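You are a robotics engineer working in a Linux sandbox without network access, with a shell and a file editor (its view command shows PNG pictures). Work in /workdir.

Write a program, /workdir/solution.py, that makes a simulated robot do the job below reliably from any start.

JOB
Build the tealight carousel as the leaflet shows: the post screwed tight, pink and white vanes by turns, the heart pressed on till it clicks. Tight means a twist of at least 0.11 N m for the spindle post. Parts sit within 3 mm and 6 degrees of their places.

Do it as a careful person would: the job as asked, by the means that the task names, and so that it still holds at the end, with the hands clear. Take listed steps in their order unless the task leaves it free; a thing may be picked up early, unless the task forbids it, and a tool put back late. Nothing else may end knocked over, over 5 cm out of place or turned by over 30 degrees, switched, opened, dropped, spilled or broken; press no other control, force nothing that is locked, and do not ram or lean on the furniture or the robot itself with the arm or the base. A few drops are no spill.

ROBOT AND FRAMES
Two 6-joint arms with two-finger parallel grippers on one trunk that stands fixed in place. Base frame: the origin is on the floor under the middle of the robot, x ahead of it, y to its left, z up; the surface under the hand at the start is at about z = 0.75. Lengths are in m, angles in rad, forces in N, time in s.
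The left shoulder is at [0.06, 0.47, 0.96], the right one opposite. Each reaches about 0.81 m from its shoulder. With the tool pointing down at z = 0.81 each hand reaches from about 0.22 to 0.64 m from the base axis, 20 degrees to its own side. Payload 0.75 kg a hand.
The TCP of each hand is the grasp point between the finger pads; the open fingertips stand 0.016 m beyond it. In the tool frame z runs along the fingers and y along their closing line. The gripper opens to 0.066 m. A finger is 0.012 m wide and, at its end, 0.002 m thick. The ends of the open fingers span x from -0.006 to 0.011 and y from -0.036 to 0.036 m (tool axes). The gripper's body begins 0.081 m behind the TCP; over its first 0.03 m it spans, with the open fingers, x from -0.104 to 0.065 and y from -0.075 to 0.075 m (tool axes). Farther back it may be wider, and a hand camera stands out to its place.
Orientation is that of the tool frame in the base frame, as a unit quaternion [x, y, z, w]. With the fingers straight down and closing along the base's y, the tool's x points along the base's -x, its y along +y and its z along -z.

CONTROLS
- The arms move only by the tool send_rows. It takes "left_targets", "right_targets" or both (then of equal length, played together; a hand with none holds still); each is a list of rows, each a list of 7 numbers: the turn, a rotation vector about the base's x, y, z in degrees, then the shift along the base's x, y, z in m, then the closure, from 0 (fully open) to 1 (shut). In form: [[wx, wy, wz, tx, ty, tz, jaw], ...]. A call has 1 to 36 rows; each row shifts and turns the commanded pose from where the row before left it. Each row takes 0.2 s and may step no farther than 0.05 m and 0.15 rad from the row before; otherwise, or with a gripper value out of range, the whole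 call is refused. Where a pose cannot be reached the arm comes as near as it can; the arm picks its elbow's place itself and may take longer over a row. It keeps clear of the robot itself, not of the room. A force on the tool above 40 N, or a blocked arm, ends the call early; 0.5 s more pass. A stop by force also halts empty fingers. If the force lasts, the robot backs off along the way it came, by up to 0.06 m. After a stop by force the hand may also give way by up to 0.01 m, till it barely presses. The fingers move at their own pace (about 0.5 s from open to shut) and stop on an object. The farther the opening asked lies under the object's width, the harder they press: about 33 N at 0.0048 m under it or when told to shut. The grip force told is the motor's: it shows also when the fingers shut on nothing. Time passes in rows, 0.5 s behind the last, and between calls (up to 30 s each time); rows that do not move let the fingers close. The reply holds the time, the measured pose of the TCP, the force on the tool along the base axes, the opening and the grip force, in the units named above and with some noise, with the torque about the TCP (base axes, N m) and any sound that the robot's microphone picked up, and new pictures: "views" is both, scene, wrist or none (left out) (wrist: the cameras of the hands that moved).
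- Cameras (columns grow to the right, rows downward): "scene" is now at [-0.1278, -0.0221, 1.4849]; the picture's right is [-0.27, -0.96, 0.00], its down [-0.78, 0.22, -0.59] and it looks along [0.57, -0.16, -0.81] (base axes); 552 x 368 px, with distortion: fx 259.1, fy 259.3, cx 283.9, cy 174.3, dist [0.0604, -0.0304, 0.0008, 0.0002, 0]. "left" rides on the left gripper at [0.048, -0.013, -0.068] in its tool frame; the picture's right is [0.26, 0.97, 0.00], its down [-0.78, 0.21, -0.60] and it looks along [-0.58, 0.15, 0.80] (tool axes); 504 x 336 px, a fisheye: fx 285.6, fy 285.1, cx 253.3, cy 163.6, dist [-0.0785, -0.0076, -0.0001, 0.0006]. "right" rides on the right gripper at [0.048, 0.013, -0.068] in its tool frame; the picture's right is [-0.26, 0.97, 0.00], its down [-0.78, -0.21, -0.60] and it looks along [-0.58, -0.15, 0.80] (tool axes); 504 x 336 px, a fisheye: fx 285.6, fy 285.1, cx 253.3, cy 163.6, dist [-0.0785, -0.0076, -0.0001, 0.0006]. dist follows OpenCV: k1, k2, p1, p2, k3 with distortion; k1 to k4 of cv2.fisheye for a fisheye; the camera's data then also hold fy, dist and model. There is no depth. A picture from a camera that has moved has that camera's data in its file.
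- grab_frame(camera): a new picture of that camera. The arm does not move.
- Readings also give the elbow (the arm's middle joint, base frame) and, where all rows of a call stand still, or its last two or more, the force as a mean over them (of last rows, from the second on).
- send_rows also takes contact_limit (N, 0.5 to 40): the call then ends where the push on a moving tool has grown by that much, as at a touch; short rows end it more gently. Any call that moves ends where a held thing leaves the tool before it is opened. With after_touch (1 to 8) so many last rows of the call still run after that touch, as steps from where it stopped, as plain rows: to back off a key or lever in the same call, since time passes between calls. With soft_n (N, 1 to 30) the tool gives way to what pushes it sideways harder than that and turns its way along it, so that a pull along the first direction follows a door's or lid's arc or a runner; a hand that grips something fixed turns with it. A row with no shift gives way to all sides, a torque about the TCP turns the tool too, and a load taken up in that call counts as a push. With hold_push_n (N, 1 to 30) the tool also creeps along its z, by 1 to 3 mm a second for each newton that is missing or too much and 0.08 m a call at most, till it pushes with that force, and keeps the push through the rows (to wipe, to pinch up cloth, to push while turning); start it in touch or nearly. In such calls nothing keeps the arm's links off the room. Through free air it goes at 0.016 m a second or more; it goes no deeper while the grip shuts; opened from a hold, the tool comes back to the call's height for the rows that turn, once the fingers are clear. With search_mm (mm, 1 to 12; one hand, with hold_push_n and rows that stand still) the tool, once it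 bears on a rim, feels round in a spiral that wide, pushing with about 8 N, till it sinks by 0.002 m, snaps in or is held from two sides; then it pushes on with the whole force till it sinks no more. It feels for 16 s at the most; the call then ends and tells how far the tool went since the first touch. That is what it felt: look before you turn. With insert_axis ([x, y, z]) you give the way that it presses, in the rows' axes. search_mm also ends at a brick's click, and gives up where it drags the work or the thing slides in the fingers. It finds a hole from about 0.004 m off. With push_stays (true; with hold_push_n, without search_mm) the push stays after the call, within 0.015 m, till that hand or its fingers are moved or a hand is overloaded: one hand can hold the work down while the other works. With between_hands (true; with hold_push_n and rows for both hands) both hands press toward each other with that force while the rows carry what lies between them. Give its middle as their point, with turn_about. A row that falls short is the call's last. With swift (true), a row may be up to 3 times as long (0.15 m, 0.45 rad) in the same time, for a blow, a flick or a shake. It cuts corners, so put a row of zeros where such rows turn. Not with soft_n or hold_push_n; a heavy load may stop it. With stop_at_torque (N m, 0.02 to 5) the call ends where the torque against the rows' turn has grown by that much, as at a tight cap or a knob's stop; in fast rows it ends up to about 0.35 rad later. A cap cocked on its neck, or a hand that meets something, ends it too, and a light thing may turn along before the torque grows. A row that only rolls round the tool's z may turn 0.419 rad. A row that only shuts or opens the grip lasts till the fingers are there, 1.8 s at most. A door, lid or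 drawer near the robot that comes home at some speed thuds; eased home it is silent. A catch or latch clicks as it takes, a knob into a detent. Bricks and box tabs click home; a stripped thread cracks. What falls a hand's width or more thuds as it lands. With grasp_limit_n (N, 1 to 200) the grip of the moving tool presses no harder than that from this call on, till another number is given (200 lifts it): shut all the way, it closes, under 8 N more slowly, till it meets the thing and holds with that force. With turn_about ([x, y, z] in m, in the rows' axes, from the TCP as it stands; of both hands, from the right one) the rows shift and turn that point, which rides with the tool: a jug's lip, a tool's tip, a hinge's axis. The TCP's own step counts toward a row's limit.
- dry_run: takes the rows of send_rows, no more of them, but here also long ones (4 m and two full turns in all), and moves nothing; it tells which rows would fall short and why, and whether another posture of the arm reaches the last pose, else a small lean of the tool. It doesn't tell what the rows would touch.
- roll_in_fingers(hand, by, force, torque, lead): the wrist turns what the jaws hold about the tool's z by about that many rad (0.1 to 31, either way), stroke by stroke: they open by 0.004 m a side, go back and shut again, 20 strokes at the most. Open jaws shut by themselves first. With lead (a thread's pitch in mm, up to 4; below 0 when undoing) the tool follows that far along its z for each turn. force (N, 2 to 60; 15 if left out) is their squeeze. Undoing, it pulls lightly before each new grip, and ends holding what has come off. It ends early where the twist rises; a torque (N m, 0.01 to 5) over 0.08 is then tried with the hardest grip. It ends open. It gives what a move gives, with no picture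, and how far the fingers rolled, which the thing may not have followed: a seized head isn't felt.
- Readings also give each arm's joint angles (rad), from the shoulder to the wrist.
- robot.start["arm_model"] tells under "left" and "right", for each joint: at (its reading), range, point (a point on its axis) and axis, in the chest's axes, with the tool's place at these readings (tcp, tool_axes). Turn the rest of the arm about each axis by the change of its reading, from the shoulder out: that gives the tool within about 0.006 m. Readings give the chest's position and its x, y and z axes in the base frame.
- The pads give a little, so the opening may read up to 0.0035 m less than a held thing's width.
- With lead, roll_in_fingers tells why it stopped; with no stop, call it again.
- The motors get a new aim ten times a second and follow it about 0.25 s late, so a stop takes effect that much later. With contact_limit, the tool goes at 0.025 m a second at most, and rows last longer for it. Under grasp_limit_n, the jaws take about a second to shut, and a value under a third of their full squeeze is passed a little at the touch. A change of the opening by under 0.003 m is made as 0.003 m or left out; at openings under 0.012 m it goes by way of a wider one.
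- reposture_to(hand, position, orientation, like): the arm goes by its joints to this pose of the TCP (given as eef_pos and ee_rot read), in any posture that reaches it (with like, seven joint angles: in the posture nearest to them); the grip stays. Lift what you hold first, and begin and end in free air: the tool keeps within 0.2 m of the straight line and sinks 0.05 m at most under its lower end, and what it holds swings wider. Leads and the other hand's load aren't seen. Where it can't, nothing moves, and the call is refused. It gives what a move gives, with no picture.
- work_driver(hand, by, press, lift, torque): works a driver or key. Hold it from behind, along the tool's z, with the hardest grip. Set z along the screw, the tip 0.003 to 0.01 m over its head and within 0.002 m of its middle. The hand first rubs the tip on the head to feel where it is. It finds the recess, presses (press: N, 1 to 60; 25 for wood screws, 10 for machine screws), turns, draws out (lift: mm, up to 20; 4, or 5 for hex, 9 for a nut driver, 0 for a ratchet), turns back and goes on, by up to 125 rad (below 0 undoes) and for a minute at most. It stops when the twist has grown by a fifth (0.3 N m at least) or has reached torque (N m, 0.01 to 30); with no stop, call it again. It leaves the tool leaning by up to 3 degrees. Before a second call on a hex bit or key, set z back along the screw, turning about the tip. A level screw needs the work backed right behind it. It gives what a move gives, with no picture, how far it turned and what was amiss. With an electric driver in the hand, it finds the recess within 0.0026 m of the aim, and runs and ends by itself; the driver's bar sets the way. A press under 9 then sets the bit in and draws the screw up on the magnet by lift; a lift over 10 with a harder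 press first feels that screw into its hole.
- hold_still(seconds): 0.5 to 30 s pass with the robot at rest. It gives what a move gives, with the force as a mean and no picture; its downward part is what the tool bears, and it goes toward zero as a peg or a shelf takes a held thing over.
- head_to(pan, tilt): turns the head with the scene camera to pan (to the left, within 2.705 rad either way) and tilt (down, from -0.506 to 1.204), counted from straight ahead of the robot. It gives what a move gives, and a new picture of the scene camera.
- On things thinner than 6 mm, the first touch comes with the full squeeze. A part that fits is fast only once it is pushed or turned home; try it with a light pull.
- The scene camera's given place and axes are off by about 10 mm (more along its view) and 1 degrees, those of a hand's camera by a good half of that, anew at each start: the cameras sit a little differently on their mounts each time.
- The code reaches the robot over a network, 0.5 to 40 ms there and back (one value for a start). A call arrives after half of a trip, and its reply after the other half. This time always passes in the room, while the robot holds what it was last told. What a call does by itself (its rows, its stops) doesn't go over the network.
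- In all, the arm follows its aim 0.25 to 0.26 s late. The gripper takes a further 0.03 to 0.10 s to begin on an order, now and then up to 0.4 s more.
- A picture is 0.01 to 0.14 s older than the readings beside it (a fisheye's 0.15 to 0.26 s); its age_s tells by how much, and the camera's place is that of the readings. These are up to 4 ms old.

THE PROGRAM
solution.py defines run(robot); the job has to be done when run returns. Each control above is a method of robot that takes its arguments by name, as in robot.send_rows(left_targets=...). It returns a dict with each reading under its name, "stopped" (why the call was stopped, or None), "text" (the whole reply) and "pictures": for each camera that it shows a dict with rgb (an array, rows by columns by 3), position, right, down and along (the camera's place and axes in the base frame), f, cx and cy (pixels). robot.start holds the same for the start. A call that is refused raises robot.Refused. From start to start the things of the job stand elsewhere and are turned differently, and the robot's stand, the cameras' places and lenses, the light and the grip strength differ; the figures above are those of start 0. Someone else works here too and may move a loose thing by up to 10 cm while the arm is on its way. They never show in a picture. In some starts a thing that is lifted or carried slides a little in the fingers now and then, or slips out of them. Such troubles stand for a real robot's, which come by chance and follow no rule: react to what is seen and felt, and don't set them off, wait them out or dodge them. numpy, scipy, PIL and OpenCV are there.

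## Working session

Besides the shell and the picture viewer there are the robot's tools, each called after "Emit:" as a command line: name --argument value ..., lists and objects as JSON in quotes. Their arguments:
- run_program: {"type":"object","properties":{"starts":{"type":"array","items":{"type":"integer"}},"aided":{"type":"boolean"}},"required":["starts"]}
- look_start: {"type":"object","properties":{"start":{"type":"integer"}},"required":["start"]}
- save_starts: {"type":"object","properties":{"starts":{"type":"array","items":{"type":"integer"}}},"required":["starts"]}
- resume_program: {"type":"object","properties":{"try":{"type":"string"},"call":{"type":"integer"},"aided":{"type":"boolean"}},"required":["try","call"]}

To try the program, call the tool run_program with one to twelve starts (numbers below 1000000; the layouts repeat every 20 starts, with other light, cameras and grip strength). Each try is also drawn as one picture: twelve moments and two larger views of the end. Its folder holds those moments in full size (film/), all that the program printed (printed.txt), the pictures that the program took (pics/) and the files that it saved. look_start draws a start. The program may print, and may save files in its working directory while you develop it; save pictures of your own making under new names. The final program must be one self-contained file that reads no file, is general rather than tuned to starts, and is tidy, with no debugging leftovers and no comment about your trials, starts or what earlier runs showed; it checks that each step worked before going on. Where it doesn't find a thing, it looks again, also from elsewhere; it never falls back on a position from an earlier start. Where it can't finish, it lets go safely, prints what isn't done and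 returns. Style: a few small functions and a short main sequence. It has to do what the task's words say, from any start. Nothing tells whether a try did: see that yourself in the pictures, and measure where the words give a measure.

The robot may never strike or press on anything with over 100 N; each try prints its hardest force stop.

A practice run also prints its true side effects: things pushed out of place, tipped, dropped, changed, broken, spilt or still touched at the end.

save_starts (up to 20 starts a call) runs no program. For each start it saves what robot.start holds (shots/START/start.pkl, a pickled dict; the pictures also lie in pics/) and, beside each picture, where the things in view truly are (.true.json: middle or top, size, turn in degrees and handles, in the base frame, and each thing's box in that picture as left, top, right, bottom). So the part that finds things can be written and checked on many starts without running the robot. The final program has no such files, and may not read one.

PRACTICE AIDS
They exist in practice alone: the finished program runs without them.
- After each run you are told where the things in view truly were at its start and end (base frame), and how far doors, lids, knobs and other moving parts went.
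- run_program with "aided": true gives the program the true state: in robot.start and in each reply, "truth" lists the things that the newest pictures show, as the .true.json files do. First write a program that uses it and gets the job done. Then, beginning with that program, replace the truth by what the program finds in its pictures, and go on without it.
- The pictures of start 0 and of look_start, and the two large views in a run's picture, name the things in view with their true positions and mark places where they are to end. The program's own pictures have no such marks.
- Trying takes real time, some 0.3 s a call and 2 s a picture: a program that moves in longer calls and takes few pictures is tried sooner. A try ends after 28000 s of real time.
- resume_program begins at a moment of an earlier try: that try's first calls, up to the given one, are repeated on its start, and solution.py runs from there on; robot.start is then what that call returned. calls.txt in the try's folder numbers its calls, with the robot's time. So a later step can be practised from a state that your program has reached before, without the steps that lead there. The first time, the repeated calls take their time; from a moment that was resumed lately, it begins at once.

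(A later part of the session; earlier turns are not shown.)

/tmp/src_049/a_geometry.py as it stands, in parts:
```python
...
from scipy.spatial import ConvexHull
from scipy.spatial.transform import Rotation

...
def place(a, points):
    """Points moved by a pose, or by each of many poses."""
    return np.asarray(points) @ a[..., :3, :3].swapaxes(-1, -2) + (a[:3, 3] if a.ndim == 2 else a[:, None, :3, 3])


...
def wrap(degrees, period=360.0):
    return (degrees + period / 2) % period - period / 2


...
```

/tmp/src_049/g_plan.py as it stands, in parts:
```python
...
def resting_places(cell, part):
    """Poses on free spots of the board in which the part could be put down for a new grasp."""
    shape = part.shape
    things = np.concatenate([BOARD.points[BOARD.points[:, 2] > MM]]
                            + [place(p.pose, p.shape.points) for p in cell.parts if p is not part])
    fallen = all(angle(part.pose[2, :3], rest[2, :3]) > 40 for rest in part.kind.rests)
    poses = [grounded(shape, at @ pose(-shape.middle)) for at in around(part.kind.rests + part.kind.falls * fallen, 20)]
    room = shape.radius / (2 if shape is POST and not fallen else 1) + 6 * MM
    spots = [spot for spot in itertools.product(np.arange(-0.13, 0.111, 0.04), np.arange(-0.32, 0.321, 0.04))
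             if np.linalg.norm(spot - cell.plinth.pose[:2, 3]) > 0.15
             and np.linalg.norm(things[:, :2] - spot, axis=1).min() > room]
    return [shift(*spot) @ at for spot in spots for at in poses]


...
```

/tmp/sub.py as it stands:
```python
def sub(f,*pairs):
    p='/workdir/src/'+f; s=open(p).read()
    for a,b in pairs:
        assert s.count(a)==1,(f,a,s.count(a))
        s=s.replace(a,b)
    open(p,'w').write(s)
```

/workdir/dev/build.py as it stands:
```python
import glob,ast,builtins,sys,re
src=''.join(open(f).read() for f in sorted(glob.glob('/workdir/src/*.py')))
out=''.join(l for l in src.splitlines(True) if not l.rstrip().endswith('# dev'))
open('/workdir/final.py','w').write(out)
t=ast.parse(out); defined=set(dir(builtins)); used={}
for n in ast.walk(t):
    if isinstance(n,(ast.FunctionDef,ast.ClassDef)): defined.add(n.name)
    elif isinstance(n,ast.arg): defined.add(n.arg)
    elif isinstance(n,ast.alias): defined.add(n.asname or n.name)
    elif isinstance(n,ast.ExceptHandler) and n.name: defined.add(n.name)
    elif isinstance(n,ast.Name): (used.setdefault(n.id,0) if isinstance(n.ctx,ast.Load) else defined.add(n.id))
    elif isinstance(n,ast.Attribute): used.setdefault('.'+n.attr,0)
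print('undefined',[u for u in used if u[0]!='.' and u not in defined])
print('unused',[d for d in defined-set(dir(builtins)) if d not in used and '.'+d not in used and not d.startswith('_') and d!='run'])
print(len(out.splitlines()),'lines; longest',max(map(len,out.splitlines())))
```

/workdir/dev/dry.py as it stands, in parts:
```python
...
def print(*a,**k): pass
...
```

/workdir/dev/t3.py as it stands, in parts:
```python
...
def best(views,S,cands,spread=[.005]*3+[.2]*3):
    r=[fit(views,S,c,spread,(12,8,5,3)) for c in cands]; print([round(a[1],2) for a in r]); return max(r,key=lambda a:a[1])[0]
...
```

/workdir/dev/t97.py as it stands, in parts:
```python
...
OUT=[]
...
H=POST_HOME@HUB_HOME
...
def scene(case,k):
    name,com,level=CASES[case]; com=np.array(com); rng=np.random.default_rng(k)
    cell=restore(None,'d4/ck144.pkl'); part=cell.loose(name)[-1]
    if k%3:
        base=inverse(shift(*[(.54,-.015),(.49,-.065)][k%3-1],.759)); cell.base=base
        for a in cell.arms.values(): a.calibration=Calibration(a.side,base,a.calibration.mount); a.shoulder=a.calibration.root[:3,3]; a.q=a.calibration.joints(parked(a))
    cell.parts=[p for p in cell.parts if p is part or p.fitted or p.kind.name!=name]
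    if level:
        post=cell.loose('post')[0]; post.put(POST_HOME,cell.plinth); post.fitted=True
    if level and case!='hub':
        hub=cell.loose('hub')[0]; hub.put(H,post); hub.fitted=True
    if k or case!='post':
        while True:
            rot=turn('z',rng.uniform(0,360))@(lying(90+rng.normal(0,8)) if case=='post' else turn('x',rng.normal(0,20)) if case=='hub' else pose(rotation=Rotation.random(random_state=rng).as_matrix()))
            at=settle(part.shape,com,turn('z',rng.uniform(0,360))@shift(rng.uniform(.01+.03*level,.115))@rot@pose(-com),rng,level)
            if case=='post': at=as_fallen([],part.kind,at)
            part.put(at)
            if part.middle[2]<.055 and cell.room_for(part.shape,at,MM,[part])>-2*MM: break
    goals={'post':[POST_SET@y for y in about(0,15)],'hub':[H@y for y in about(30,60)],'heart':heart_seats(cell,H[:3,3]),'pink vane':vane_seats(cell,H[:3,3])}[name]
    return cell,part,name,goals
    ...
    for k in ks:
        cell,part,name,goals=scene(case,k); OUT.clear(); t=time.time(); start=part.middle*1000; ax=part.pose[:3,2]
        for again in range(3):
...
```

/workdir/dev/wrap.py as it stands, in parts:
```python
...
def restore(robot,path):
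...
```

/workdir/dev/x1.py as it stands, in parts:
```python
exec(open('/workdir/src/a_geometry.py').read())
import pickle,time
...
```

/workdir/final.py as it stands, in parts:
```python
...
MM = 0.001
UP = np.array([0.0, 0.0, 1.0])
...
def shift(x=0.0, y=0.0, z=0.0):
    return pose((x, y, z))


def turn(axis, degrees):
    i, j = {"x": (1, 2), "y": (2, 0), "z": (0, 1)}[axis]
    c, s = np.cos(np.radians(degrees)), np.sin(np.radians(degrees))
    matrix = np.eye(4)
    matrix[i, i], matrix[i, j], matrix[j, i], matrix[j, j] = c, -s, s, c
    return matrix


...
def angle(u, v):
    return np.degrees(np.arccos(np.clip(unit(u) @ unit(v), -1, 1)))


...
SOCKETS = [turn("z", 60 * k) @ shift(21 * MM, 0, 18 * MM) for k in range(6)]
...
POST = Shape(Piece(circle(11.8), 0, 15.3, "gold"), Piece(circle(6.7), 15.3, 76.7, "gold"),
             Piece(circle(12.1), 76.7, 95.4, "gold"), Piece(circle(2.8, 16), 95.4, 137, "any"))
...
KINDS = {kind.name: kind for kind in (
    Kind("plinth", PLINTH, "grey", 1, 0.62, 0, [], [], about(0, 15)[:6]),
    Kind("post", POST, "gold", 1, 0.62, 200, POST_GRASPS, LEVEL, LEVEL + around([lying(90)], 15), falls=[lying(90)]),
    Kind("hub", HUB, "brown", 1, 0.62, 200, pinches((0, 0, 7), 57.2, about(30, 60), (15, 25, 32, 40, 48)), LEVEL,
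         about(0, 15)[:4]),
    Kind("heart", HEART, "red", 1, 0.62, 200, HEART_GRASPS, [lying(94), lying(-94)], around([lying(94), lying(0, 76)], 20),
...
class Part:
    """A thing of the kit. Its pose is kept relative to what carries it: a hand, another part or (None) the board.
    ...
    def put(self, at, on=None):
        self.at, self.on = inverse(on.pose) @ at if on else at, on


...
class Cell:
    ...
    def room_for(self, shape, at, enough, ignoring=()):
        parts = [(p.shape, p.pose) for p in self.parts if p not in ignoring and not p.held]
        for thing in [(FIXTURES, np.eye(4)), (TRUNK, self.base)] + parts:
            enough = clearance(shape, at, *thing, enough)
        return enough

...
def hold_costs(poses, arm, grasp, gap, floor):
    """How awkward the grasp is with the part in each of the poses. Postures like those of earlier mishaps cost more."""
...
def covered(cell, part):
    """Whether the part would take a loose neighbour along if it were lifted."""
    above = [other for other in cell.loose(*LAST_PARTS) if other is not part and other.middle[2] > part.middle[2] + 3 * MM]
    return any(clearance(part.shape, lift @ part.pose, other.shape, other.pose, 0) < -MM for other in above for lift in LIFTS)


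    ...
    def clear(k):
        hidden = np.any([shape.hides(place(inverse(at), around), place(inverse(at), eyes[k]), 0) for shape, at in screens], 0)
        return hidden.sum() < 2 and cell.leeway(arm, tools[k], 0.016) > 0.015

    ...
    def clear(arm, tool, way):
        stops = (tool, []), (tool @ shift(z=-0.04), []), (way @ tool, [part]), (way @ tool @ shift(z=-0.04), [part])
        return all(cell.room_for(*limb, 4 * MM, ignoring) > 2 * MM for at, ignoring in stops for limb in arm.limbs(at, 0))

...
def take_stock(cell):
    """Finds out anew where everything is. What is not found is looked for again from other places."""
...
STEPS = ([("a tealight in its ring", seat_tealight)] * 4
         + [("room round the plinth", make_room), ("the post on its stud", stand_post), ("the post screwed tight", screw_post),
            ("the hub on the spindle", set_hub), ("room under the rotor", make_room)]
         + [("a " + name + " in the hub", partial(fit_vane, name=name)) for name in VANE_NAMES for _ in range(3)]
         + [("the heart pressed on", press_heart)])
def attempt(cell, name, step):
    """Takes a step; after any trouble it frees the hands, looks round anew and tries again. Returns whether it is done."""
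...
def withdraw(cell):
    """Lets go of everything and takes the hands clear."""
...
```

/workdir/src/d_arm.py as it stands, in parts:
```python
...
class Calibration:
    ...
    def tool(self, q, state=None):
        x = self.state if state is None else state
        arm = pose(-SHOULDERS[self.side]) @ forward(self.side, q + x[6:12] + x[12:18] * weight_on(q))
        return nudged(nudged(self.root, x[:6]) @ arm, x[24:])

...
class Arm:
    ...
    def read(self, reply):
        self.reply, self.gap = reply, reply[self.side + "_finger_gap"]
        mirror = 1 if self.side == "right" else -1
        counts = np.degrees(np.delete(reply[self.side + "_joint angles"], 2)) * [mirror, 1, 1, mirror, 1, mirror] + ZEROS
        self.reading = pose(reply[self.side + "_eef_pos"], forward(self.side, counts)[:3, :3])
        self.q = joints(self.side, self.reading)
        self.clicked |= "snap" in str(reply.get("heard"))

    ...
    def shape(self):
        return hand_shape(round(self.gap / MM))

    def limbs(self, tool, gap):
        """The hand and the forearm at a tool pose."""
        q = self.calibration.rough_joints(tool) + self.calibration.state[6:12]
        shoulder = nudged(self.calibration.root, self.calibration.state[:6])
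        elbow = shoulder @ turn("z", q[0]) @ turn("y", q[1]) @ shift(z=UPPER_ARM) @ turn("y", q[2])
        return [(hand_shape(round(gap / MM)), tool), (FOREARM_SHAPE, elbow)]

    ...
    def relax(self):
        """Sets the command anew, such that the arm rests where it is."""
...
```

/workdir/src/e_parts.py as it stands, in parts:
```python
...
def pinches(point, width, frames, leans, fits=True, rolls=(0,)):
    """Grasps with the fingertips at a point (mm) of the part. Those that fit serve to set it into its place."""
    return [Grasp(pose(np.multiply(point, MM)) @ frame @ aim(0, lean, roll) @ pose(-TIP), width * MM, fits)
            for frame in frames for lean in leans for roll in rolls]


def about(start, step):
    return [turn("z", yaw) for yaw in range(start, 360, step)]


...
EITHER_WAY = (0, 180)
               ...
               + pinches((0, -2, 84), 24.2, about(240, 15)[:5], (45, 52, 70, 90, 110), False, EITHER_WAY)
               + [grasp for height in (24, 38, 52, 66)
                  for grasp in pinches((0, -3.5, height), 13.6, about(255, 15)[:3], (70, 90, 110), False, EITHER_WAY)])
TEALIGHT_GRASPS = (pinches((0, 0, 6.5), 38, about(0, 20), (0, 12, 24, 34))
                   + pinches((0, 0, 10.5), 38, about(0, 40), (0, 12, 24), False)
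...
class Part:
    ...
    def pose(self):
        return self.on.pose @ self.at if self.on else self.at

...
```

```bash
cd /workdir; export OMP_NUM_THREADS=1; cat > dev/t98.py <<'E'
__name__='x'
exec(open('/workdir/dev/t97.py').read())
for k in map(int,sys.argv[1:]):
    cell,part,name,goals=scene('post',k); print('case',k,(part.pose[:3,3]*1000).round(),part.pose[:3,2].round(2),covered(cell,part))
    for z in (7,24,38,52,66,84):
        w=23.6 if z<15 or z>77 else 13.6; best=[]
        for g in pinches((0,-2 if w>20 else -3.5,z),w,about(240,15)[:5],(45,55,70,90,110,125),False,EITHER_WAY):
            for arm in cell.arms.values():
                gap=g.width+7*MM; c=hold_costs(part.pose[None],arm,g,gap,np.array([-9*MM]))[0]
                if np.isfinite(c):
                    tools=[part.pose@g.tool@shift(z=-b) for b in (0,.012,.03,.05)]
                    best.append((round(1000*min(cell.room_for(*l,0.01,[part]) for t in tools for l in arm.limbs(t,gap)),1),arm.side[0],round(c,1),round(angle(g.tool[:3,2],-UP)),round(angle(tools[0][:3,2],-UP))))
        print('  ',z,sorted(best)[::-1][:4])
E
python dev/t98.py 0 15 26 33 37 43 51 | sed 's/np.float64//g'
```

```text
case 0 [ 33. 106.  20.] [-0.39 -0.91  0.11] False
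   7 [(10.0, 'l', (0.9), 70, 32), (10.0, 'l', (0.5), 125, 41), (10.0, 'l', (0.4), 70, 20), (10.0, 'l', (0.3), 110, 26)]
   24 [((3.2), 'l', (0.5), 125, 41), ((3.2), 'l', (0.3), 110, 26), ((3.2), 'l', (0.1), 110, 26), ((3.2), 'l', (0.1), 90, 6)]
   38 [((2.4), 'l', (0.3), 110, 26), ((2.4), 'l', (0.1), 110, 26), ((2.2), 'l', (0.1), 90, 6), ((1.5), 'l', (0.1), 90, 6)]
   52 [((1.1), 'l', (0.4), 110, 30), ((1.1), 'l', (0.2), 110, 30), ((0.5), 'l', (0.1), 90, 16), ((0.4), 'l', (0.1), 90, 16)]
   66 [((0.9), 'l', (0.4), 70, 20), ((0.3), 'l', (0.1), 90, 16), ((0.3), 'l', (0.1), 90, 16), ((0.3), 'l', (0.1), 70, 20)]
   84 [((0.6), 'l', (0.3), 90, 6), ((0.5), 'l', (0.2), 90, 6), ((-0.2), 'l', (1.7), 70, 14), ((-0.4), 'l', (1.7), 70, 14)]
case 15 [-52.  43.  46.] [ 0.86 -0.47 -0.19] False
   7 [((8.7), 'l', (0.0), 110, 9), ((8.5), 'l', (0.5), 90, 11), ((7.1), 'l', (1.0), 125, 24), ((6.9), 'l', (0.0), 125, 24)]
   24 [((4.9), 'l', (0.0), 110, 9), ((4.2), 'l', (1.9), 90, 11), ((3.6), 'l', (1.0), 125, 24), ((3.6), 'l', (0.0), 125, 24)]
   38 [((2.0), 'l', (0.0), 110, 9), ((1.4), 'l', (1.1), 110, 17), ((1.4), 'l', (0.1), 110, 17), ((1.2), 'l', (0.2), 125, 27)]
   52 [((7.9), 'l', (0.1), 125, 27), ((7.3), 'l', (1.1), 110, 17), ((7.2), 'l', (0.0), 125, 24), ((6.6), 'l', (0.1), 110, 30)]
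   66 [((1.4), 'l', (0.1), 110, 30), ((1.3), 'l', (1.1), 125, 36), ((1.3), 'l', (0.2), 125, 36), ((-0.3), 'l', (0.0), 110, 17)]
   84 [((1.9), 'l', (1.4), 110, 17), ((1.1), 'l', (0.5), 110, 9), ((1.0), 'l', (1.0), 125, 27), ((1.0), 'l', (0.1), 125, 27)]
case 26 [109. -10.  12.] [-0.41  0.91  0.  ] False
   7 [((-2.3), 'r', (0.8), 125, 45), ((-3.0), 'r', (1.1), 125, 45), ((-4.0), 'r', (0.4), 110, 36), ((-4.0), 'r', (0.2), 110, 36)]
   24 [((-4.4), 'r', (1.1), 125, 45), ((-4.4), 'r', (0.8), 125, 45), ((-4.6), 'r', (0.3), 110, 36), ((-4.8), 'r', (0.4), 110, 36)]
   38 [((-5.8), 'r', (0.9), 125, 45), ((-5.9), 'r', (1.1), 125, 45), ((-5.9), 'r', (0.3), 110, 36), ((-6.1), 'r', (0.4), 110, 36)]
   52 [((-5.1), 'l', (1.9), 45, 45), ((-7.2), 'r', (0.4), 110, 36), ((-7.2), 'l', (1.1), 55, 45), ((-7.3), 'r', (0.5), 110, 36)]
   66 [((-2.8), 'l', (0.8), 45, 45), ((-3.1), 'l', (0.9), 45, 45), ((-5.1), 'l', (2.6), 45, 47), ((-5.4), 'l', (1.9), 45, 47)]
   84 [((-0.1), 'l', (1.3), 45, 47), ((-1.6), 'l', (0.3), 45, 45), ((-1.8), 'l', (1.5), 55, 35), ((-1.8), 'l', (1.4), 55, 35)]
case 33 [ -9. -43.  28.] [0.77 0.63 0.  ] False
   7 [((1.0), 'l', (3.0), 55, 37), ((0.9), 'r', (2.6), 110, 25), ((0.3), 'l', (0.8), 70, 25), ((0.3), 'l', (0.6), 70, 25)]
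   24 [((0.7), 'l', (0.6), 110, 36), ((0.7), 'l', (0.3), 110, 36), ((0.1), 'r', (1.3), 125, 38), ((0.1), 'l', (0.6), 125, 38)]
   38 [((-3.3), 'l', (0.8), 70, 35), ((-3.3), 'l', (0.2), 70, 35), ((-3.7), 'l', (0.5), 110, 36), ((-3.7), 'l', (0.3), 90, 30)]
   52 [((-1.1), 'l', (0.8), 70, 35), ((-1.6), 'l', (0.3), 90, 30), ((-1.6), 'l', (0.0), 90, 30), ((-2.2), 'l', (1.8), 70, 25)]
   66 [((2.0), 'l', (0.3), 110, 25), ((1.4), 'l', (0.2), 110, 25), ((0.8), 'l', (0.2), 110, 36), ((0.6), 'l', (0.4), 90, 15)]
   84 [((-5.0), 'l', (0.6), 125, 38), ((-5.0), 'l', (0.3), 110, 25), ((-5.0), 'l', (0.2), 110, 25), ((-5.2), 'l', (0.4), 125, 38)]
case 37 [137.  38.  11.] [-0.92 -0.32  0.21] False
   7 []
   24 []
   38 []
   52 []
   66 []
   84 [((-2.5), 'r', (3.0), 45, 35), ((-4.0), 'r', (0.9), 45, 41), ((-5.6), 'r', (1.6), 45, 41)]
case 43 [159. -20.  12.] [-0.74  0.67  0.  ] False
   7 []
   24 []
   38 []
   52 []
   66 []
   84 [((-8.2), 'l', (1.7), 45, 47)]
case 51 [-49.  46.  46.] [ 0.87 -0.45 -0.19] False
   7 [((8.8), 'l', (0.0), 110, 9), ((8.6), 'l', (0.5), 90, 11), ((7.1), 'l', (0.9), 125, 24), ((6.9), 'l', (0.0), 125, 24)]
   24 [((4.9), 'l', (0.0), 110, 9), ((4.3), 'l', (1.9), 90, 11), ((3.7), 'l', (1.0), 125, 24), ((3.7), 'l', (0.0), 125, 24)]
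   38 [((2.3), 'l', (2.2), 90, 19), ((2.1), 'l', (0.0), 110, 17), ((2.1), 'l', (0.0), 110, 9), ((1.8), 'l', (1.2), 90, 32)]
   52 [((8.0), 'l', (0.2), 125, 36), ((7.4), 'l', (0.0), 125, 27), ((6.7), 'l', (0.1), 110, 30), ((6.5), 'l', (0.1), 125, 27)]
   66 [((2.4), 'l', (0.0), 125, 27), ((1.5), 'l', (1.1), 125, 36), ((1.4), 'l', (0.0), 110, 17), ((1.0), 'l', (1.1), 125, 24)]
   84 [((-1.0), 'l', (1.5), 110, 17), ((-2.1), 'l', (1.0), 125, 27), ((-2.1), 'l', (0.1), 125, 27), ((-2.2), 'l', (0.3), 125, 36)]
```

```bash
cd /workdir; export OMP_NUM_THREADS=1; head -22 src/a_geometry.py; python - <<'E'
exec(open('/tmp/sub.py').read())
sub('g_plan.py',('''    room = shape.radius / (2 if shape is POST and not fallen else 1) + 6 * MM
''','''    room = shape.radius / (2 if shape is POST else 1) + 6 * MM
'''),('''    return [shift(*spot) @ at for spot in spots for at in poses]
''','''    places, tree = [shift(*spot) @ at for spot in spots for at in poses], KDTree(things[:, :2])
    return [at for at in places if shape is not POST or tree.query(place(at, shape.corners)[:, :2])[0].min() > 0.02]
'''))
sub('e_parts.py',('''               + [grasp for height in (24, 38, 52, 66)
                  for grasp in pinches((0, -3.5, height), 13.6, about(255, 15)[:3], (70, 90, 110), False, EITHER_WAY)])
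''','''               + [grasp for height in (23, 38, 52, 66)
                  for grasp in pinches((0, -3.5, height), 13.6, about(255, 15)[:3], (70, 90, 110, 125), False, EITHER_WAY)])
'''))
sub('a_geometry.py',('from scipy.spatial.transform import Rotation','from scipy.spatial import KDTree\nfrom scipy.spatial.transform import Rotation'))
E
(timeout 200 python dev/t97.py post:0-22 > /tmp/a.txt 2>&1 &  timeout 200 python dev/t97.py post:22-52 > /tmp/b.txt 2>&1; wait); cat /tmp/a.txt /tmp/b.txt
```

```text
"""Builds the tealight carousel.

The hands' cameras find the parts by laying models of them on the pictures; the board in the same pictures tells where the
hands truly are. Each part is carried to its place, if need be with new grasps on the way, and set in while the other
hand watches. Every step ends with a measurement. After any trouble the program looks at everything anew and tries again.
"""
import contextlib
import copy
import itertools
from collections import namedtuple
from functools import cached_property, lru_cache, partial

import cv2
import numpy as np
from scipy.spatial import ConvexHull
from scipy.spatial.transform import Rotation

MM = 0.001
UP = np.array([0.0, 0.0, 1.0])
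RANDOM = np.random.default_rng(1)


post 0 [ 6. 43. 28.] [-0.4 -0.9  0.1] L180 >90 L56 4s
post 1 [56. 93. 12.] [-0.8  0.6  0. ] L119 >0 R58 1s
post 2 [  4. -45.  28.] [ 0.4 -0.9  0. ] R234 >90 L109 >0 R51 5s
post 3 [ 15. -82.  22.] [ 0.1 -1.  -0.1] R119 >0 L48 1s
post 4 [20. -5. 33.] [0.3 1.  0.1] L50 0s
post 5 [-29.   5.  31.] [0.9 0.5 0.1] R156 >90 L109 >0 R51 3s
post 6 [71. 84. 25.] [ 0.4  0.9 -0.3] L112 >90 R56 1s
post 7 [ 11. -24.  31.] [0.5 0.8 0.1] R206 >90 L89 >90 L56 3s
post 8 [-50.  95.  17.] [-0.8  0.5 -0.2] L229 >90 L59 1s
post 9 [-72. -41.  26.] [0.2 1.  0.2] L147 >90 L53 2s
post 10 [  4. -11.  30.] [-1.  -0.1  0. ] R58 1s
post 11 [ 93. -22.  17.] [ 0.3 -0.9 -0.2] R130 >90 L109 >0 R51 2s
post 12 [-1. 47. 28.] [0.3 1.  0. ] L56 3s
post 13 [  4. -27.  33.] [-0.8  0.6 -0.2] R221 >90 R59 2s
post 14 [25. 46. 39.] [-1.   0.1 -0. ] L56 1s
post 15 [ 7. 10. 33.] [ 0.9 -0.5 -0.2] L206 >90 R56 1s
post 16 [23. 37. 39.] [-0.8  0.6  0. ] L62 1s
post 17 [-40.  -3.  27.] [0.8 0.6 0.1] R156 >90 L109 >0 R51 3s
post 18 [-14.  18.  40.] [-0.9  0.3  0.2] L52 0s
post 19 [-16.  14.  40.] [-1.   0.2  0.2] R49 1s
post 20 [-5. 45. 28.] [-0.4  0.9  0. ] R198 >90 L56 4s
post 21 [-11.  -0.  30.] [-0.  1.  0.] L91 >0 L69 5s
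post 22 [80. 65. 17.] [ 0.1  1.  -0.2] L102 >90 L59 2s
post 23 [-4. 12. 33.] [-0.9 -0.4 -0.2] R203 >90 R59 2s
post 24 [-81. -44.  21.] [-0.6 -0.8 -0.1] L132 >90 L56 2s
post 25 [18. 58. 28.] [0.6 0.8 0. ] L102 >90 L59 2s
post 26 [81. 52. 12.] [-0.4  0.9  0. ] FAIL 18s
post 27 [91. 31. 20.] [ 0.9  0.5 -0.2] L114 >90 R56 2s
post 28 [-13. -25.  30.] [-0.1  1.   0. ] R148 >90 L56 1s
post 29 [-56.   5.  33.] [-0.5  0.8 -0.2] L195 >90 L53 1s
post 30 [90. 34. 19.] [ 0.8  0.5 -0.2] L114 >90 R56 1s
post 31 [-24. -50.  39.] [-0.3  0.9  0.4] L52 0s
post 32 [82. 11. 22.] [ 1.   0.  -0.1] R144 >90 L109 >0 R51 3s
post 33 [44.  0. 28.] [0.8 0.6 0. ] L223 >90 L56 3s
post 34 [19. 93. 12.] [ 1.  -0.1  0. ] L150 >90 L56 3s
post 35 [127. -49.  12.] [0.9 0.3 0. ] R190 >90 L56 2s
post 36 [-118.   16.   12.] [-0.5 -0.8  0. ] L59 0s
post 37 [74. 16. 26.] [-0.9 -0.3  0.2] FAIL 16s
post 38 [21.  6. 40.] [0.4 0.9 0.2] R124 >90 L56 1s
post 39 [16. 41. 39.] [-0.8  0.7 -0. ] L62 0s
post 40 [ 7. 13. 32.] [-0.9  0.4  0.1] L56 0s
post 41 [80. 57. 12.] [ 0.5 -0.9  0. ] L160 >90 L53 1s
post 42 [ 45. -56.  39.] [-0.7  0.6  0.4] L127 >0 L69 1s
post 43 [108.  26.  12.] [-0.7  0.7  0. ] FAIL 6s
post 44 [-97.  75.  12.] [0. 1. 0.] L221 >90 L53 1s
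post 45 [ 26. -95.  12.] [0.9 0.5 0. ] R158 >90 L56 1s
post 46 [ 1. 78. 26.] [ 0.9 -0.4  0.2] L148 >90 L59 1s
post 47 [ -4. -10.  32.] [ 1.  -0.3  0.1] R132 >90 L56 1s
post 48 [-101.   -9.   12.] [-0.3 -1.   0. ] R56 0s
post 49 [-94.  57.  12.] [-0.9 -0.5  0. ] L59 0s
post 50 [-96. -28.  24.] [0.8 0.5 0.2] R122 >90 L56 1s
post 51 [11. 15. 33.] [ 0.9 -0.4 -0.2] L206 >90 R56 1s
```

```bash
cd /workdir; export OMP_NUM_THREADS=1; python - <<'E'
exec(open('/tmp/sub.py').read())
sub('a_geometry.py',('from scipy.spatial import ConvexHull\nfrom scipy.spatial import KDTree\n','from scipy.spatial import ConvexHull, KDTree\n'))
E
cat dev/lib.py | head -12; cat > solution.py <<'E'
exec(open('/workdir/dev/wrap.py').read())
def run(robot):
    cell=restore(robot,'/workdir/d4/ck144.pkl')
    for arm in cell.arms.values():
        arm.read(robot.start); arm.jaw=0.0; arm.relax()
    cell.parts=[p for p in cell.parts if p.fitted or p is cell.plinth]
    take_stock(cell)
    print(attempt(cell,*STEPS[5]))
    withdraw(cell)
E
python -c "import solution"
```

```text
import glob,pickle,time,json,os
for _f in sorted(glob.glob('/workdir/src/*.py')): exec(compile(open(_f).read(),_f,'exec'))
exec(open('/workdir/dev/plot.py').read())
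np.set_printoptions(precision=3, suppress=True, linewidth=200)
def draw(view, items, scale=3, crop=None, screens=(), centre=None, flip=True, gamma=1.0):
    im = cv2.resize((255*(view.rgb/255)**gamma).astype(np.uint8)[..., ::-1], None, fx=scale, fy=scale, interpolation=cv2.INTER_CUBIC)
    allp=[]
    for k,(shape, at) in enumerate(items):
        seen = shape.outline((inverse(at) @ view.pose)[:3, 3]); P=place(at, shape.points[seen]); allp.append(view.project(P))
        px = view.project(P[view.shows(P,screens)]) if len(P) else []
        for p in (np.array(px) + 0.5) * scale - 0.5:
            cv2.circle(im, tuple(int(x) for x in (p * 16).round()), 14, [(0,255,0),(0,0,255),(255,0,0),(0,255,255)][k%4 if len(items)<5 else 0], -1, cv2.LINE_AA, 4)
```

Emit:
resume_program --try "049_start144" --call 199 --aided true

```text
start 144: the program ran to its end; ended at 622 s after 110 calls; force stops 0; side effects: none; picture: runs/050_start144/film.png
truly, at the start (base frame, m): pink tealight middle [0.334, 0.235, 0.77], turned -172.0 degrees; pink tealight middle [0.333, 0.152, 0.77], turned -169.0 degrees; pink tealight middle [0.309, 0.037, 0.77], turned 23.0 degrees; pink tealight middle [0.313, -0.032, 0.77], turned -48.0 degrees; rotor hub middle [0.557, -0.218, 0.768], turned -90.0 degrees; pink vane middle [0.493, -0.062, 0.77], turned 37.0 degrees; white vane middle [0.511, 0.235, 0.77], turned -158.0 degrees; pink vane middle [0.459, 0.323, 0.775], turned 164.0 degrees; white vane middle [0.456, -0.147, 0.78], turned 0.0 degrees; pink vane middle [0.375, -0.248, 0.766], turned 55.0 degrees; white vane middle [0.573, 0.337, 0.77], turned -75.0 degrees; spindle post middle [0.58, 0.235, 0.828], turned -90.0 degrees; heart finial middle [0.353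, -0.127, 0.767], turned -156.0 degrees; carousel kit board middle [0.47, 0.085, 0.764], turned -90.0 degrees; carousel plinth middle [0.49, 0.085, 0.775], turned -90.0 degrees
truly, at the end (base frame, m): pink tealight middle [0.528, 0.047, 0.786], turned -112.0 degrees; pink tealight middle [0.452, 0.047, 0.786], turned -167.0 degrees; pink tealight middle [0.451, 0.123, 0.786], turned 43.0 degrees; pink tealight middle [0.529, 0.123, 0.786], turned -5.0 degrees; rotor hub middle [0.557, -0.218, 0.768], turned -90.0 degrees; pink vane middle [0.493, -0.062, 0.77], turned 37.0 degrees; white vane middle [0.511, 0.235, 0.77], turned -158.0 degrees; pink vane middle [0.459, 0.323, 0.775], turned 164.0 degrees; white vane middle [0.456, -0.147, 0.78], turned 0.0 degrees; pink vane middle [0.375, -0.248, 0.766], turned 55.0 degrees; white vane middle [0.573, 0.337, 0.77], turned -75.0 degrees; spindle post middle [0.49, 0.085, 0.857], turned -117.0 degrees; heart finial middle [0.353, -0.127, 0.767], turned -156.0 degrees
True
```

```bash
cd /workdir; grep -v " reg \| trim " runs/050_start144/log.txt | cut -c1-230 | head -60
```

```text
[1 386s 219r]     relax [ 0.02 -0.02 -0.02 -0.01  0.25  0.15] [-0.2  0.8  0.1] [-2.2  2.4 -2. ]
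[2 386s 220r]     relax [0. 0. 0. 0. 0. 0.] [0. 0. 0.] [-0.5 -0.1  0.6]
[41 461s 284r]    fit 001 plinth sup 0.66 n 7897 [-0.15  0.08  0.19] [ 0.  0. -0.] sd [0.06 0.06 0.06]
[41 461s 316r] stock 0 14 [('hub', [67.0, -303.0], np.float32(0.85)), ('heart', [-138.0, -212.0], np.float32(0.73)), ('pink vane', [2.0, -147.0], np.float32(0.93)), ('pink vane', [-31.0, 238.0], np.float32(0.92)), ('pink vane', [-
[41 461s 316r] CHECKPOINT stock
[41 461s 316r] STEP the post on its stud
[41 461s 319r] plan post left False 180 gap 0.0206 roll 0 [ 33.55 105.85  19.8 ] 83 [-189.32  285.75   12.1 ] 90
[45 500s 339r]    fit 002 post sup 0.72 n 265 [-1.11 -0.89  1.12] [-0.1  0.6 -0.3] sd [0.47 0.49 0.42]
[48 507s 344r]    fit 003 post sup 0.71 n 243 [ 0.55  1.16 -0.57] [ 0.7 -0.2  0.3] sd [0.15 0.25 0.72]
[48 507s 345r]    fit 004 post sup 0.69 n 511 [ 0.05 -0.06 -0.01] [-0.4 -0.4  0.1] sd [0.13 0.12 0.23]
[53 514s 349r] gripped post left 0.0129 0.0136 26.8 [ 0.48 -0.71 -0.48 -1.48 -6.91  0.43]
[55 518s 354r]    fit 005 post sup 0.74 n 180 [0.27 0.36 0.49] [-0.1 -0.  -0. ] sd [0.13 0.17 0.42]
[57 525s 364r]    fit 006 post sup 0.75 n 179 [-0.17 -0.05  0.2 ] [ 0.   0.1 -0.1] sd [0.15 0.15 0.45]
[60 530s 369r]   laying [-0.6   1.22  0.85 -2.96 -5.87 -4.31] [-2.2  0.7 -1.4]
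[66 540s 380r]    fit 007 post sup 0.65 n 505 [ 0.23  0.33 -1.21] [ 0.5 -0.3 -0.2] sd [0.13 0.15 0.34]
[66 540s 381r] CHECKPOINT laid
[66 540s 381r] plan post left True 56 gap 0.0352 roll 0 [-189.69  287.3    11.75] 89 [ 0.13  0.01 29.29] 0
[69 548s 387r]    fit 008 post sup 0.79 n 231 [-0.47 -0.53  0.84] [0.5 0.5 0. ] sd [0.19 0.43 0.72]
[72 554s 393r]    fit 009 post sup 0.60 n 193 [ 0.74  0.86 -0.33] [-0.   0.1 -0.2] sd [0.3  0.27 0.91]
[72 554s 393r]    fit 010 post sup 0.71 n 426 [-0.29  0.1  -1.  ] [ 1.  -0.1 -0.1] sd [0.12 0.19 0.42]
[77 562s 398r] gripped post left 0.0238 0.0242 26.5 [ 0.96 -0.82  0.53 -0.46 -4.98  0.  ]
[79 565s 403r]    fit 011 post sup 0.54 n 175 [-0.49  1.11  0.67] [ 0.2 -0.4 -0.8] sd [0.21 0.23 0.61]
[83 578s 419r]    fit 012 plinth sup 0.83 n 506 [-0.2   0.35 -0.03] [ 0.  -0.   0.1] sd [0.13 0.14 0.08]
[83 578s 420r]    fit 013 post sup 0.66 n 437 [-0.15  0.2  -0.78] [ 0.7 -0.3  0. ] sd [0.18 0.28 0.11]
[83 578s 420r]   miss [ 1.62 -1.58  2.7   0.64 -0.12 -0.36]
[92 591s 434r]    fit 014 plinth sup 0.79 n 548 [-0.07  0.2  -0.01] [ 0. -0.  0.] sd [0.13 0.13 0.08]
[92 591s 435r]    fit 015 post sup 0.65 n 452 [ 0.08  0.31 -0.2 ] [ 0.3 -0.   0. ] sd [0.18 0.28 0.11]
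[92 591s 435r]   miss [ 0.8   0.29  0.92  0.94  0.04 -0.3 ]
[99 601s 445r] CHECKPOINT aligned
[100 603s 447r]     lower [-0.18  0.21  0.87] [-0.6  0.9 -0.7]
[101 604s 449r]     lower [-0.02 -0.05 -0.22] [-1.5  0.3  0.1]
[102 605s 452r]    fit 016 plinth sup 0.81 n 575 [ 0.17 -0.17 -0.03] [ 0.  -0.  -0.1] sd [0.12 0.12 0.08]
[102 605s 452r]    fit 017 post sup 0.60 n 448 [0.08 0.15 0.24] [0.1 0.1 0. ] sd [0.19 0.32 0.12]
[102 605s 452r]   miss [-0.21  0.4   1.03  0.98 -0.22 -0.13]
[103 607s 455r]     lower [1.26 1.98 0.09] [ 3.9 -0.6  1.2]
[106 610s 460r]    fit 018 plinth sup 0.81 n 560 [-0.17 -0.13 -0.  ] [ 0.  -0.  -0.1] sd [0.13 0.13 0.08]
[106 610s 460r]    fit 019 post sup 0.64 n 474 [-1.26 -2.01  0.31] [-1.5  0.7 -0.3] sd [0.22 0.35 0.14]
[106 610s 460r]   miss [ 0.   -0.04  0.41 -0.46  0.35 -0.07]
[106 610s 460r] DONE post [ 0.   -0.04 29.21] [([0.49, 0.085, 0.857], -117.0, 0)] [([0.49, 0.085, 0.775], -90.0, 0)]
[106 610s 460r] CHECKPOINT post
```

```bash
cd /workdir; export OMP_NUM_THREADS=1; python dev/build.py; cp final.py solution.py; cp final.py /tmp/solution_051.py; python - <<'E'
s=open('dev/t97.py').read()
s=s.replace("    if k or case!='post':","""    if case in('vane','heart'):
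        n=6 if case=='heart' else int(rng.integers(0,6)); side=rng.choice([-45,45])
        hub.put(H@turn('z',180+side+rng.normal(0,8)),post)
        cell.parts=[p for p in cell.parts if p is part or 'vane' not in p.kind.name]
        for j in ([0] if n==6 else [])+[2,4,1,3,5][:n]:
            v=Part(KINDS['white vane'],SOCKETS[j]); v.on=hub; v.fitted=True; cell.parts.append(v)
        OUT.append('n%d'%n)
    if k or case!='post':""")
s=s.replace("turn('z',rng.uniform(0,360))@shift(rng.uniform(.01+","turn('z',rng.uniform(*((90,270) if case=='vane' else (0,360))))@shift(rng.uniform(.01+")
s=s.replace("cell,part,name,goals=scene(case,k); OUT.clear();","OUT.clear(); cell,part,name,goals=scene(case,k);")
open('dev/t97.py','w').write(s)
E
(timeout 150 python dev/t97.py vane:0-40 > /tmp/a.txt 2>&1 &  timeout 150 python dev/t97.py heart:0-30 > /tmp/b.txt 2>&1; wait); cat /tmp/a.txt /tmp/b.txt
```

```text
undefined []
unused []
1839 lines; longest 130
vane 0 [-72. -61.  15.] [ 0.4 -0.4  0.8] n5 L42 >39 L7 2s
vane 1 [-85.  24.  23.] [ 0.7  0.4 -0.6] n2 [pi] >170 R63 >170 R57 >99 R47 >50 R5 6s
vane 2 [-9. 57. 31.] [-0.1 -0.3 -1. ] n5 FAIL 9s
vane 3 [-55. 103.  10.] [ 0.3 -0.4 -0.9] n4 L23 >170 L60 >170 L58 >99 L35 >39 L7 4s
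vane 4 [-56. 102.  12.] [-0.2 -0.8 -0.5] n4 L63 >170 L57 >99 L35 >39 L3 3s
vane 5 [-4. 46. 27.] [ 0.2 -0.2 -1. ] n4 R58 >99 R35 >39 R5 4s
vane 6 [-5. 34. 28.] [ 0.7 -0.5 -0.5] n2 FAIL 6s
vane 7 [ -64. -113.   10.] [-0.3  0.3 -0.9] n5 [pi] >170 R58 >99 R34 >39 R5 4s
vane 8 [-42.  17.  29.] [ 0.   0.1 -1. ] n4 FAIL 10s
vane 9 [ -1. -55.  27.] [-0.2  0.  -1. ] n2 FAIL 9s
vane 10 [-39. -89.  12.] [ 0.2  0.9 -0.4] n4 R62 >170 R57 >99 R47 >50 R5 5s
vane 11 [-37. 106.  11.] [0.6 0.8 0.3] n0 L37 >39 L3 1s
vane 12 [-46. 116.  11.] [0.8 0.5 0.3] n3 L35 >39 L7 1s
vane 13 [  1. 110.   7.] [0.  0.5 0.9] n5 L16 >39 L3 1s
vane 14 [-91. -54.  10.] [ 0.4  0.2 -0.9] n0 R22 >170 R58 >99 R35 >39 R5 7s
vane 15 [-85.  44.   9.] [ 0.  -0.2  1. ] n5 drag40 drag40 L13 >39 L7 18s
vane 16 [-28. -45.  40.] [-0.3 -0.2 -0.9] n3 FAIL 9s
vane 17 [-21. -18.  30.] [-0.1 -0.1 -1. ] n4 FAIL 9s
vane 18 [-76. -18.  23.] [ 0.3  0.5 -0.8] n5 FAIL 13s
vane 19 [-75.  -4.  16.] [-0.4 -0.5  0.8] n3 [pi] >39 R5 11s
vane 20 [  0. -90.  14.] [-0.1  0.5  0.9] n5 R34 >39 R7 1s
heart 0 [ -19. -104.    8.] [-1.   0.3 -0. ] n6 R51 >94 L37 1s
heart 1 [-77.  58.  12.] [0.8 0.6 0.2] n6 [he] >76 L59 >94 R36 4s
heart 2 [57. 22. 36.] [-0.6  0.5  0.7] n6 FAIL 5s
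heart 3 [54. 83. 12.] [ 0.6 -0.8  0.2] n6 drag40 L40 >94 L36 7s
heart 4 [ 54. 100.   8.] [ 0.2  1.  -0. ] n6 drag40 drag50 drag50 8s
heart 5 [48.  7. 28.] [ 1.  -0.1  0.2] n6 FAIL 3s
heart 6 [-59.  18.  28.] [ 0.6 -0.8  0.2] n6 FAIL 9s
heart 7 [ 45. -98.   8.] [-0.2 -1.   0. ] n6 drag50 R36 3s
heart 8 [-38.  20.  40.] [-0.4 -0.9  0. ] n6 FAIL 7s
heart 9 [20. -3. 24.] [ 0.4  0.9 -0. ] n6 FAIL 2s
heart 10 [ 45. -83.  21.] [ 0. -0.  1.] n6 drag40 FAIL 9s
heart 11 [81. 80. 12.] [ 0.9 -0.2  0.2] n6 drag50 FAIL 8s
heart 12 [84. 65.  8.] [ 0.9 -0.5 -0. ] n6 FAIL 6s
heart 13 [112.  -4.  12.] [ 0.5 -0.8  0.2] n6 FAIL 2s
heart 14 [-10. -93.  12.] [ 1.  -0.2  0.2] n6 [he] >76 R29 4s
heart 15 [-58.  83.  12.] [-0.3 -0.9  0.2] n6 [he] >94 L0 4s
heart 16 [  4. -63.  28.] [-0.2 -1.   0.2] n6 FAIL 6s
heart 17 [ -3. -40.  28.] [0.3 0.9 0.2] n6 FAIL 6s
heart 18 [-91. -44.   8.] [-0.4  0.9 -0. ] n6 L52 >94 L36 1s
heart 19 [-70. -14.  24.] [-0.4 -0.9 -0. ] n6 FAIL 6s
heart 20 [108. -10.   8.] [-0.9 -0.5 -0. ] n6 FAIL 5s
heart 21 [83. 78.  8.] [ 0.3  0.9 -0. ] n6 drag40 L0 4s
heart 22 [  3. -46.  24.] [ 0.2 -1.  -0. ] n6 FAIL 4s
heart 23 [ 17. 104.   8.] [-0.6  0.8 -0. ] n6 drag40 drag25 L19 >94 R1 8s
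heart 24 [  -6. -107.   12.] [-0.4 -0.9  0.2] n6 drag40 R62 >76 L63 7s
heart 25 [  9. -50.  24.] [-0.5  0.8  0. ] n6 FAIL 2s
heart 26 [ 49. 100.   8.] [ 0. -1. -0.] n6 L11 >94 R1 1s
```

```bash
cd /workdir; export OMP_NUM_THREADS=1; cmp solution.py final.py && cmp solution.py /tmp/solution_051.py && echo ok; grep -n "open(\|exec(\|# dev\|pickle" solution.py; python -c "import solution"; rm -rf /tmp/src_051; cp -r src /tmp/src_051; diff solution.py /tmp/solution_049.py
```

```text
ok
15c15
< from scipy.spatial import ConvexHull, KDTree
---
> from scipy.spatial import ConvexHull
748,750c748
<                + pinches((0, -2, 84), 24.2, about(240, 15)[:5], (45, 52, 70, 90, 110), False, EITHER_WAY)
<                + [grasp for height in (23, 38, 52, 66)
<                   for grasp in pinches((0, -3.5, height), 13.6, about(255, 15)[:3], (70, 90, 110, 125), False, EITHER_WAY)])
---
>                + pinches((0, -2, 84), 24.2, about(240, 15)[:5], (45, 52, 70, 90, 110), False, EITHER_WAY))
1104c1102
<     room = shape.radius / (2 if shape is POST else 1) + 6 * MM
---
>     room = shape.radius / (2 if shape is POST and not fallen else 1) + 6 * MM
1108,1109c1106
<     places, tree = [shift(*spot) @ at for spot in spots for at in poses], KDTree(things[:, :2])
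<     return [at for at in places if shape is not POST or tree.query(place(at, shape.corners)[:, :2])[0].min() > 0.02]
---
>     return [shift(*spot) @ at for spot in spots for at in poses]
```

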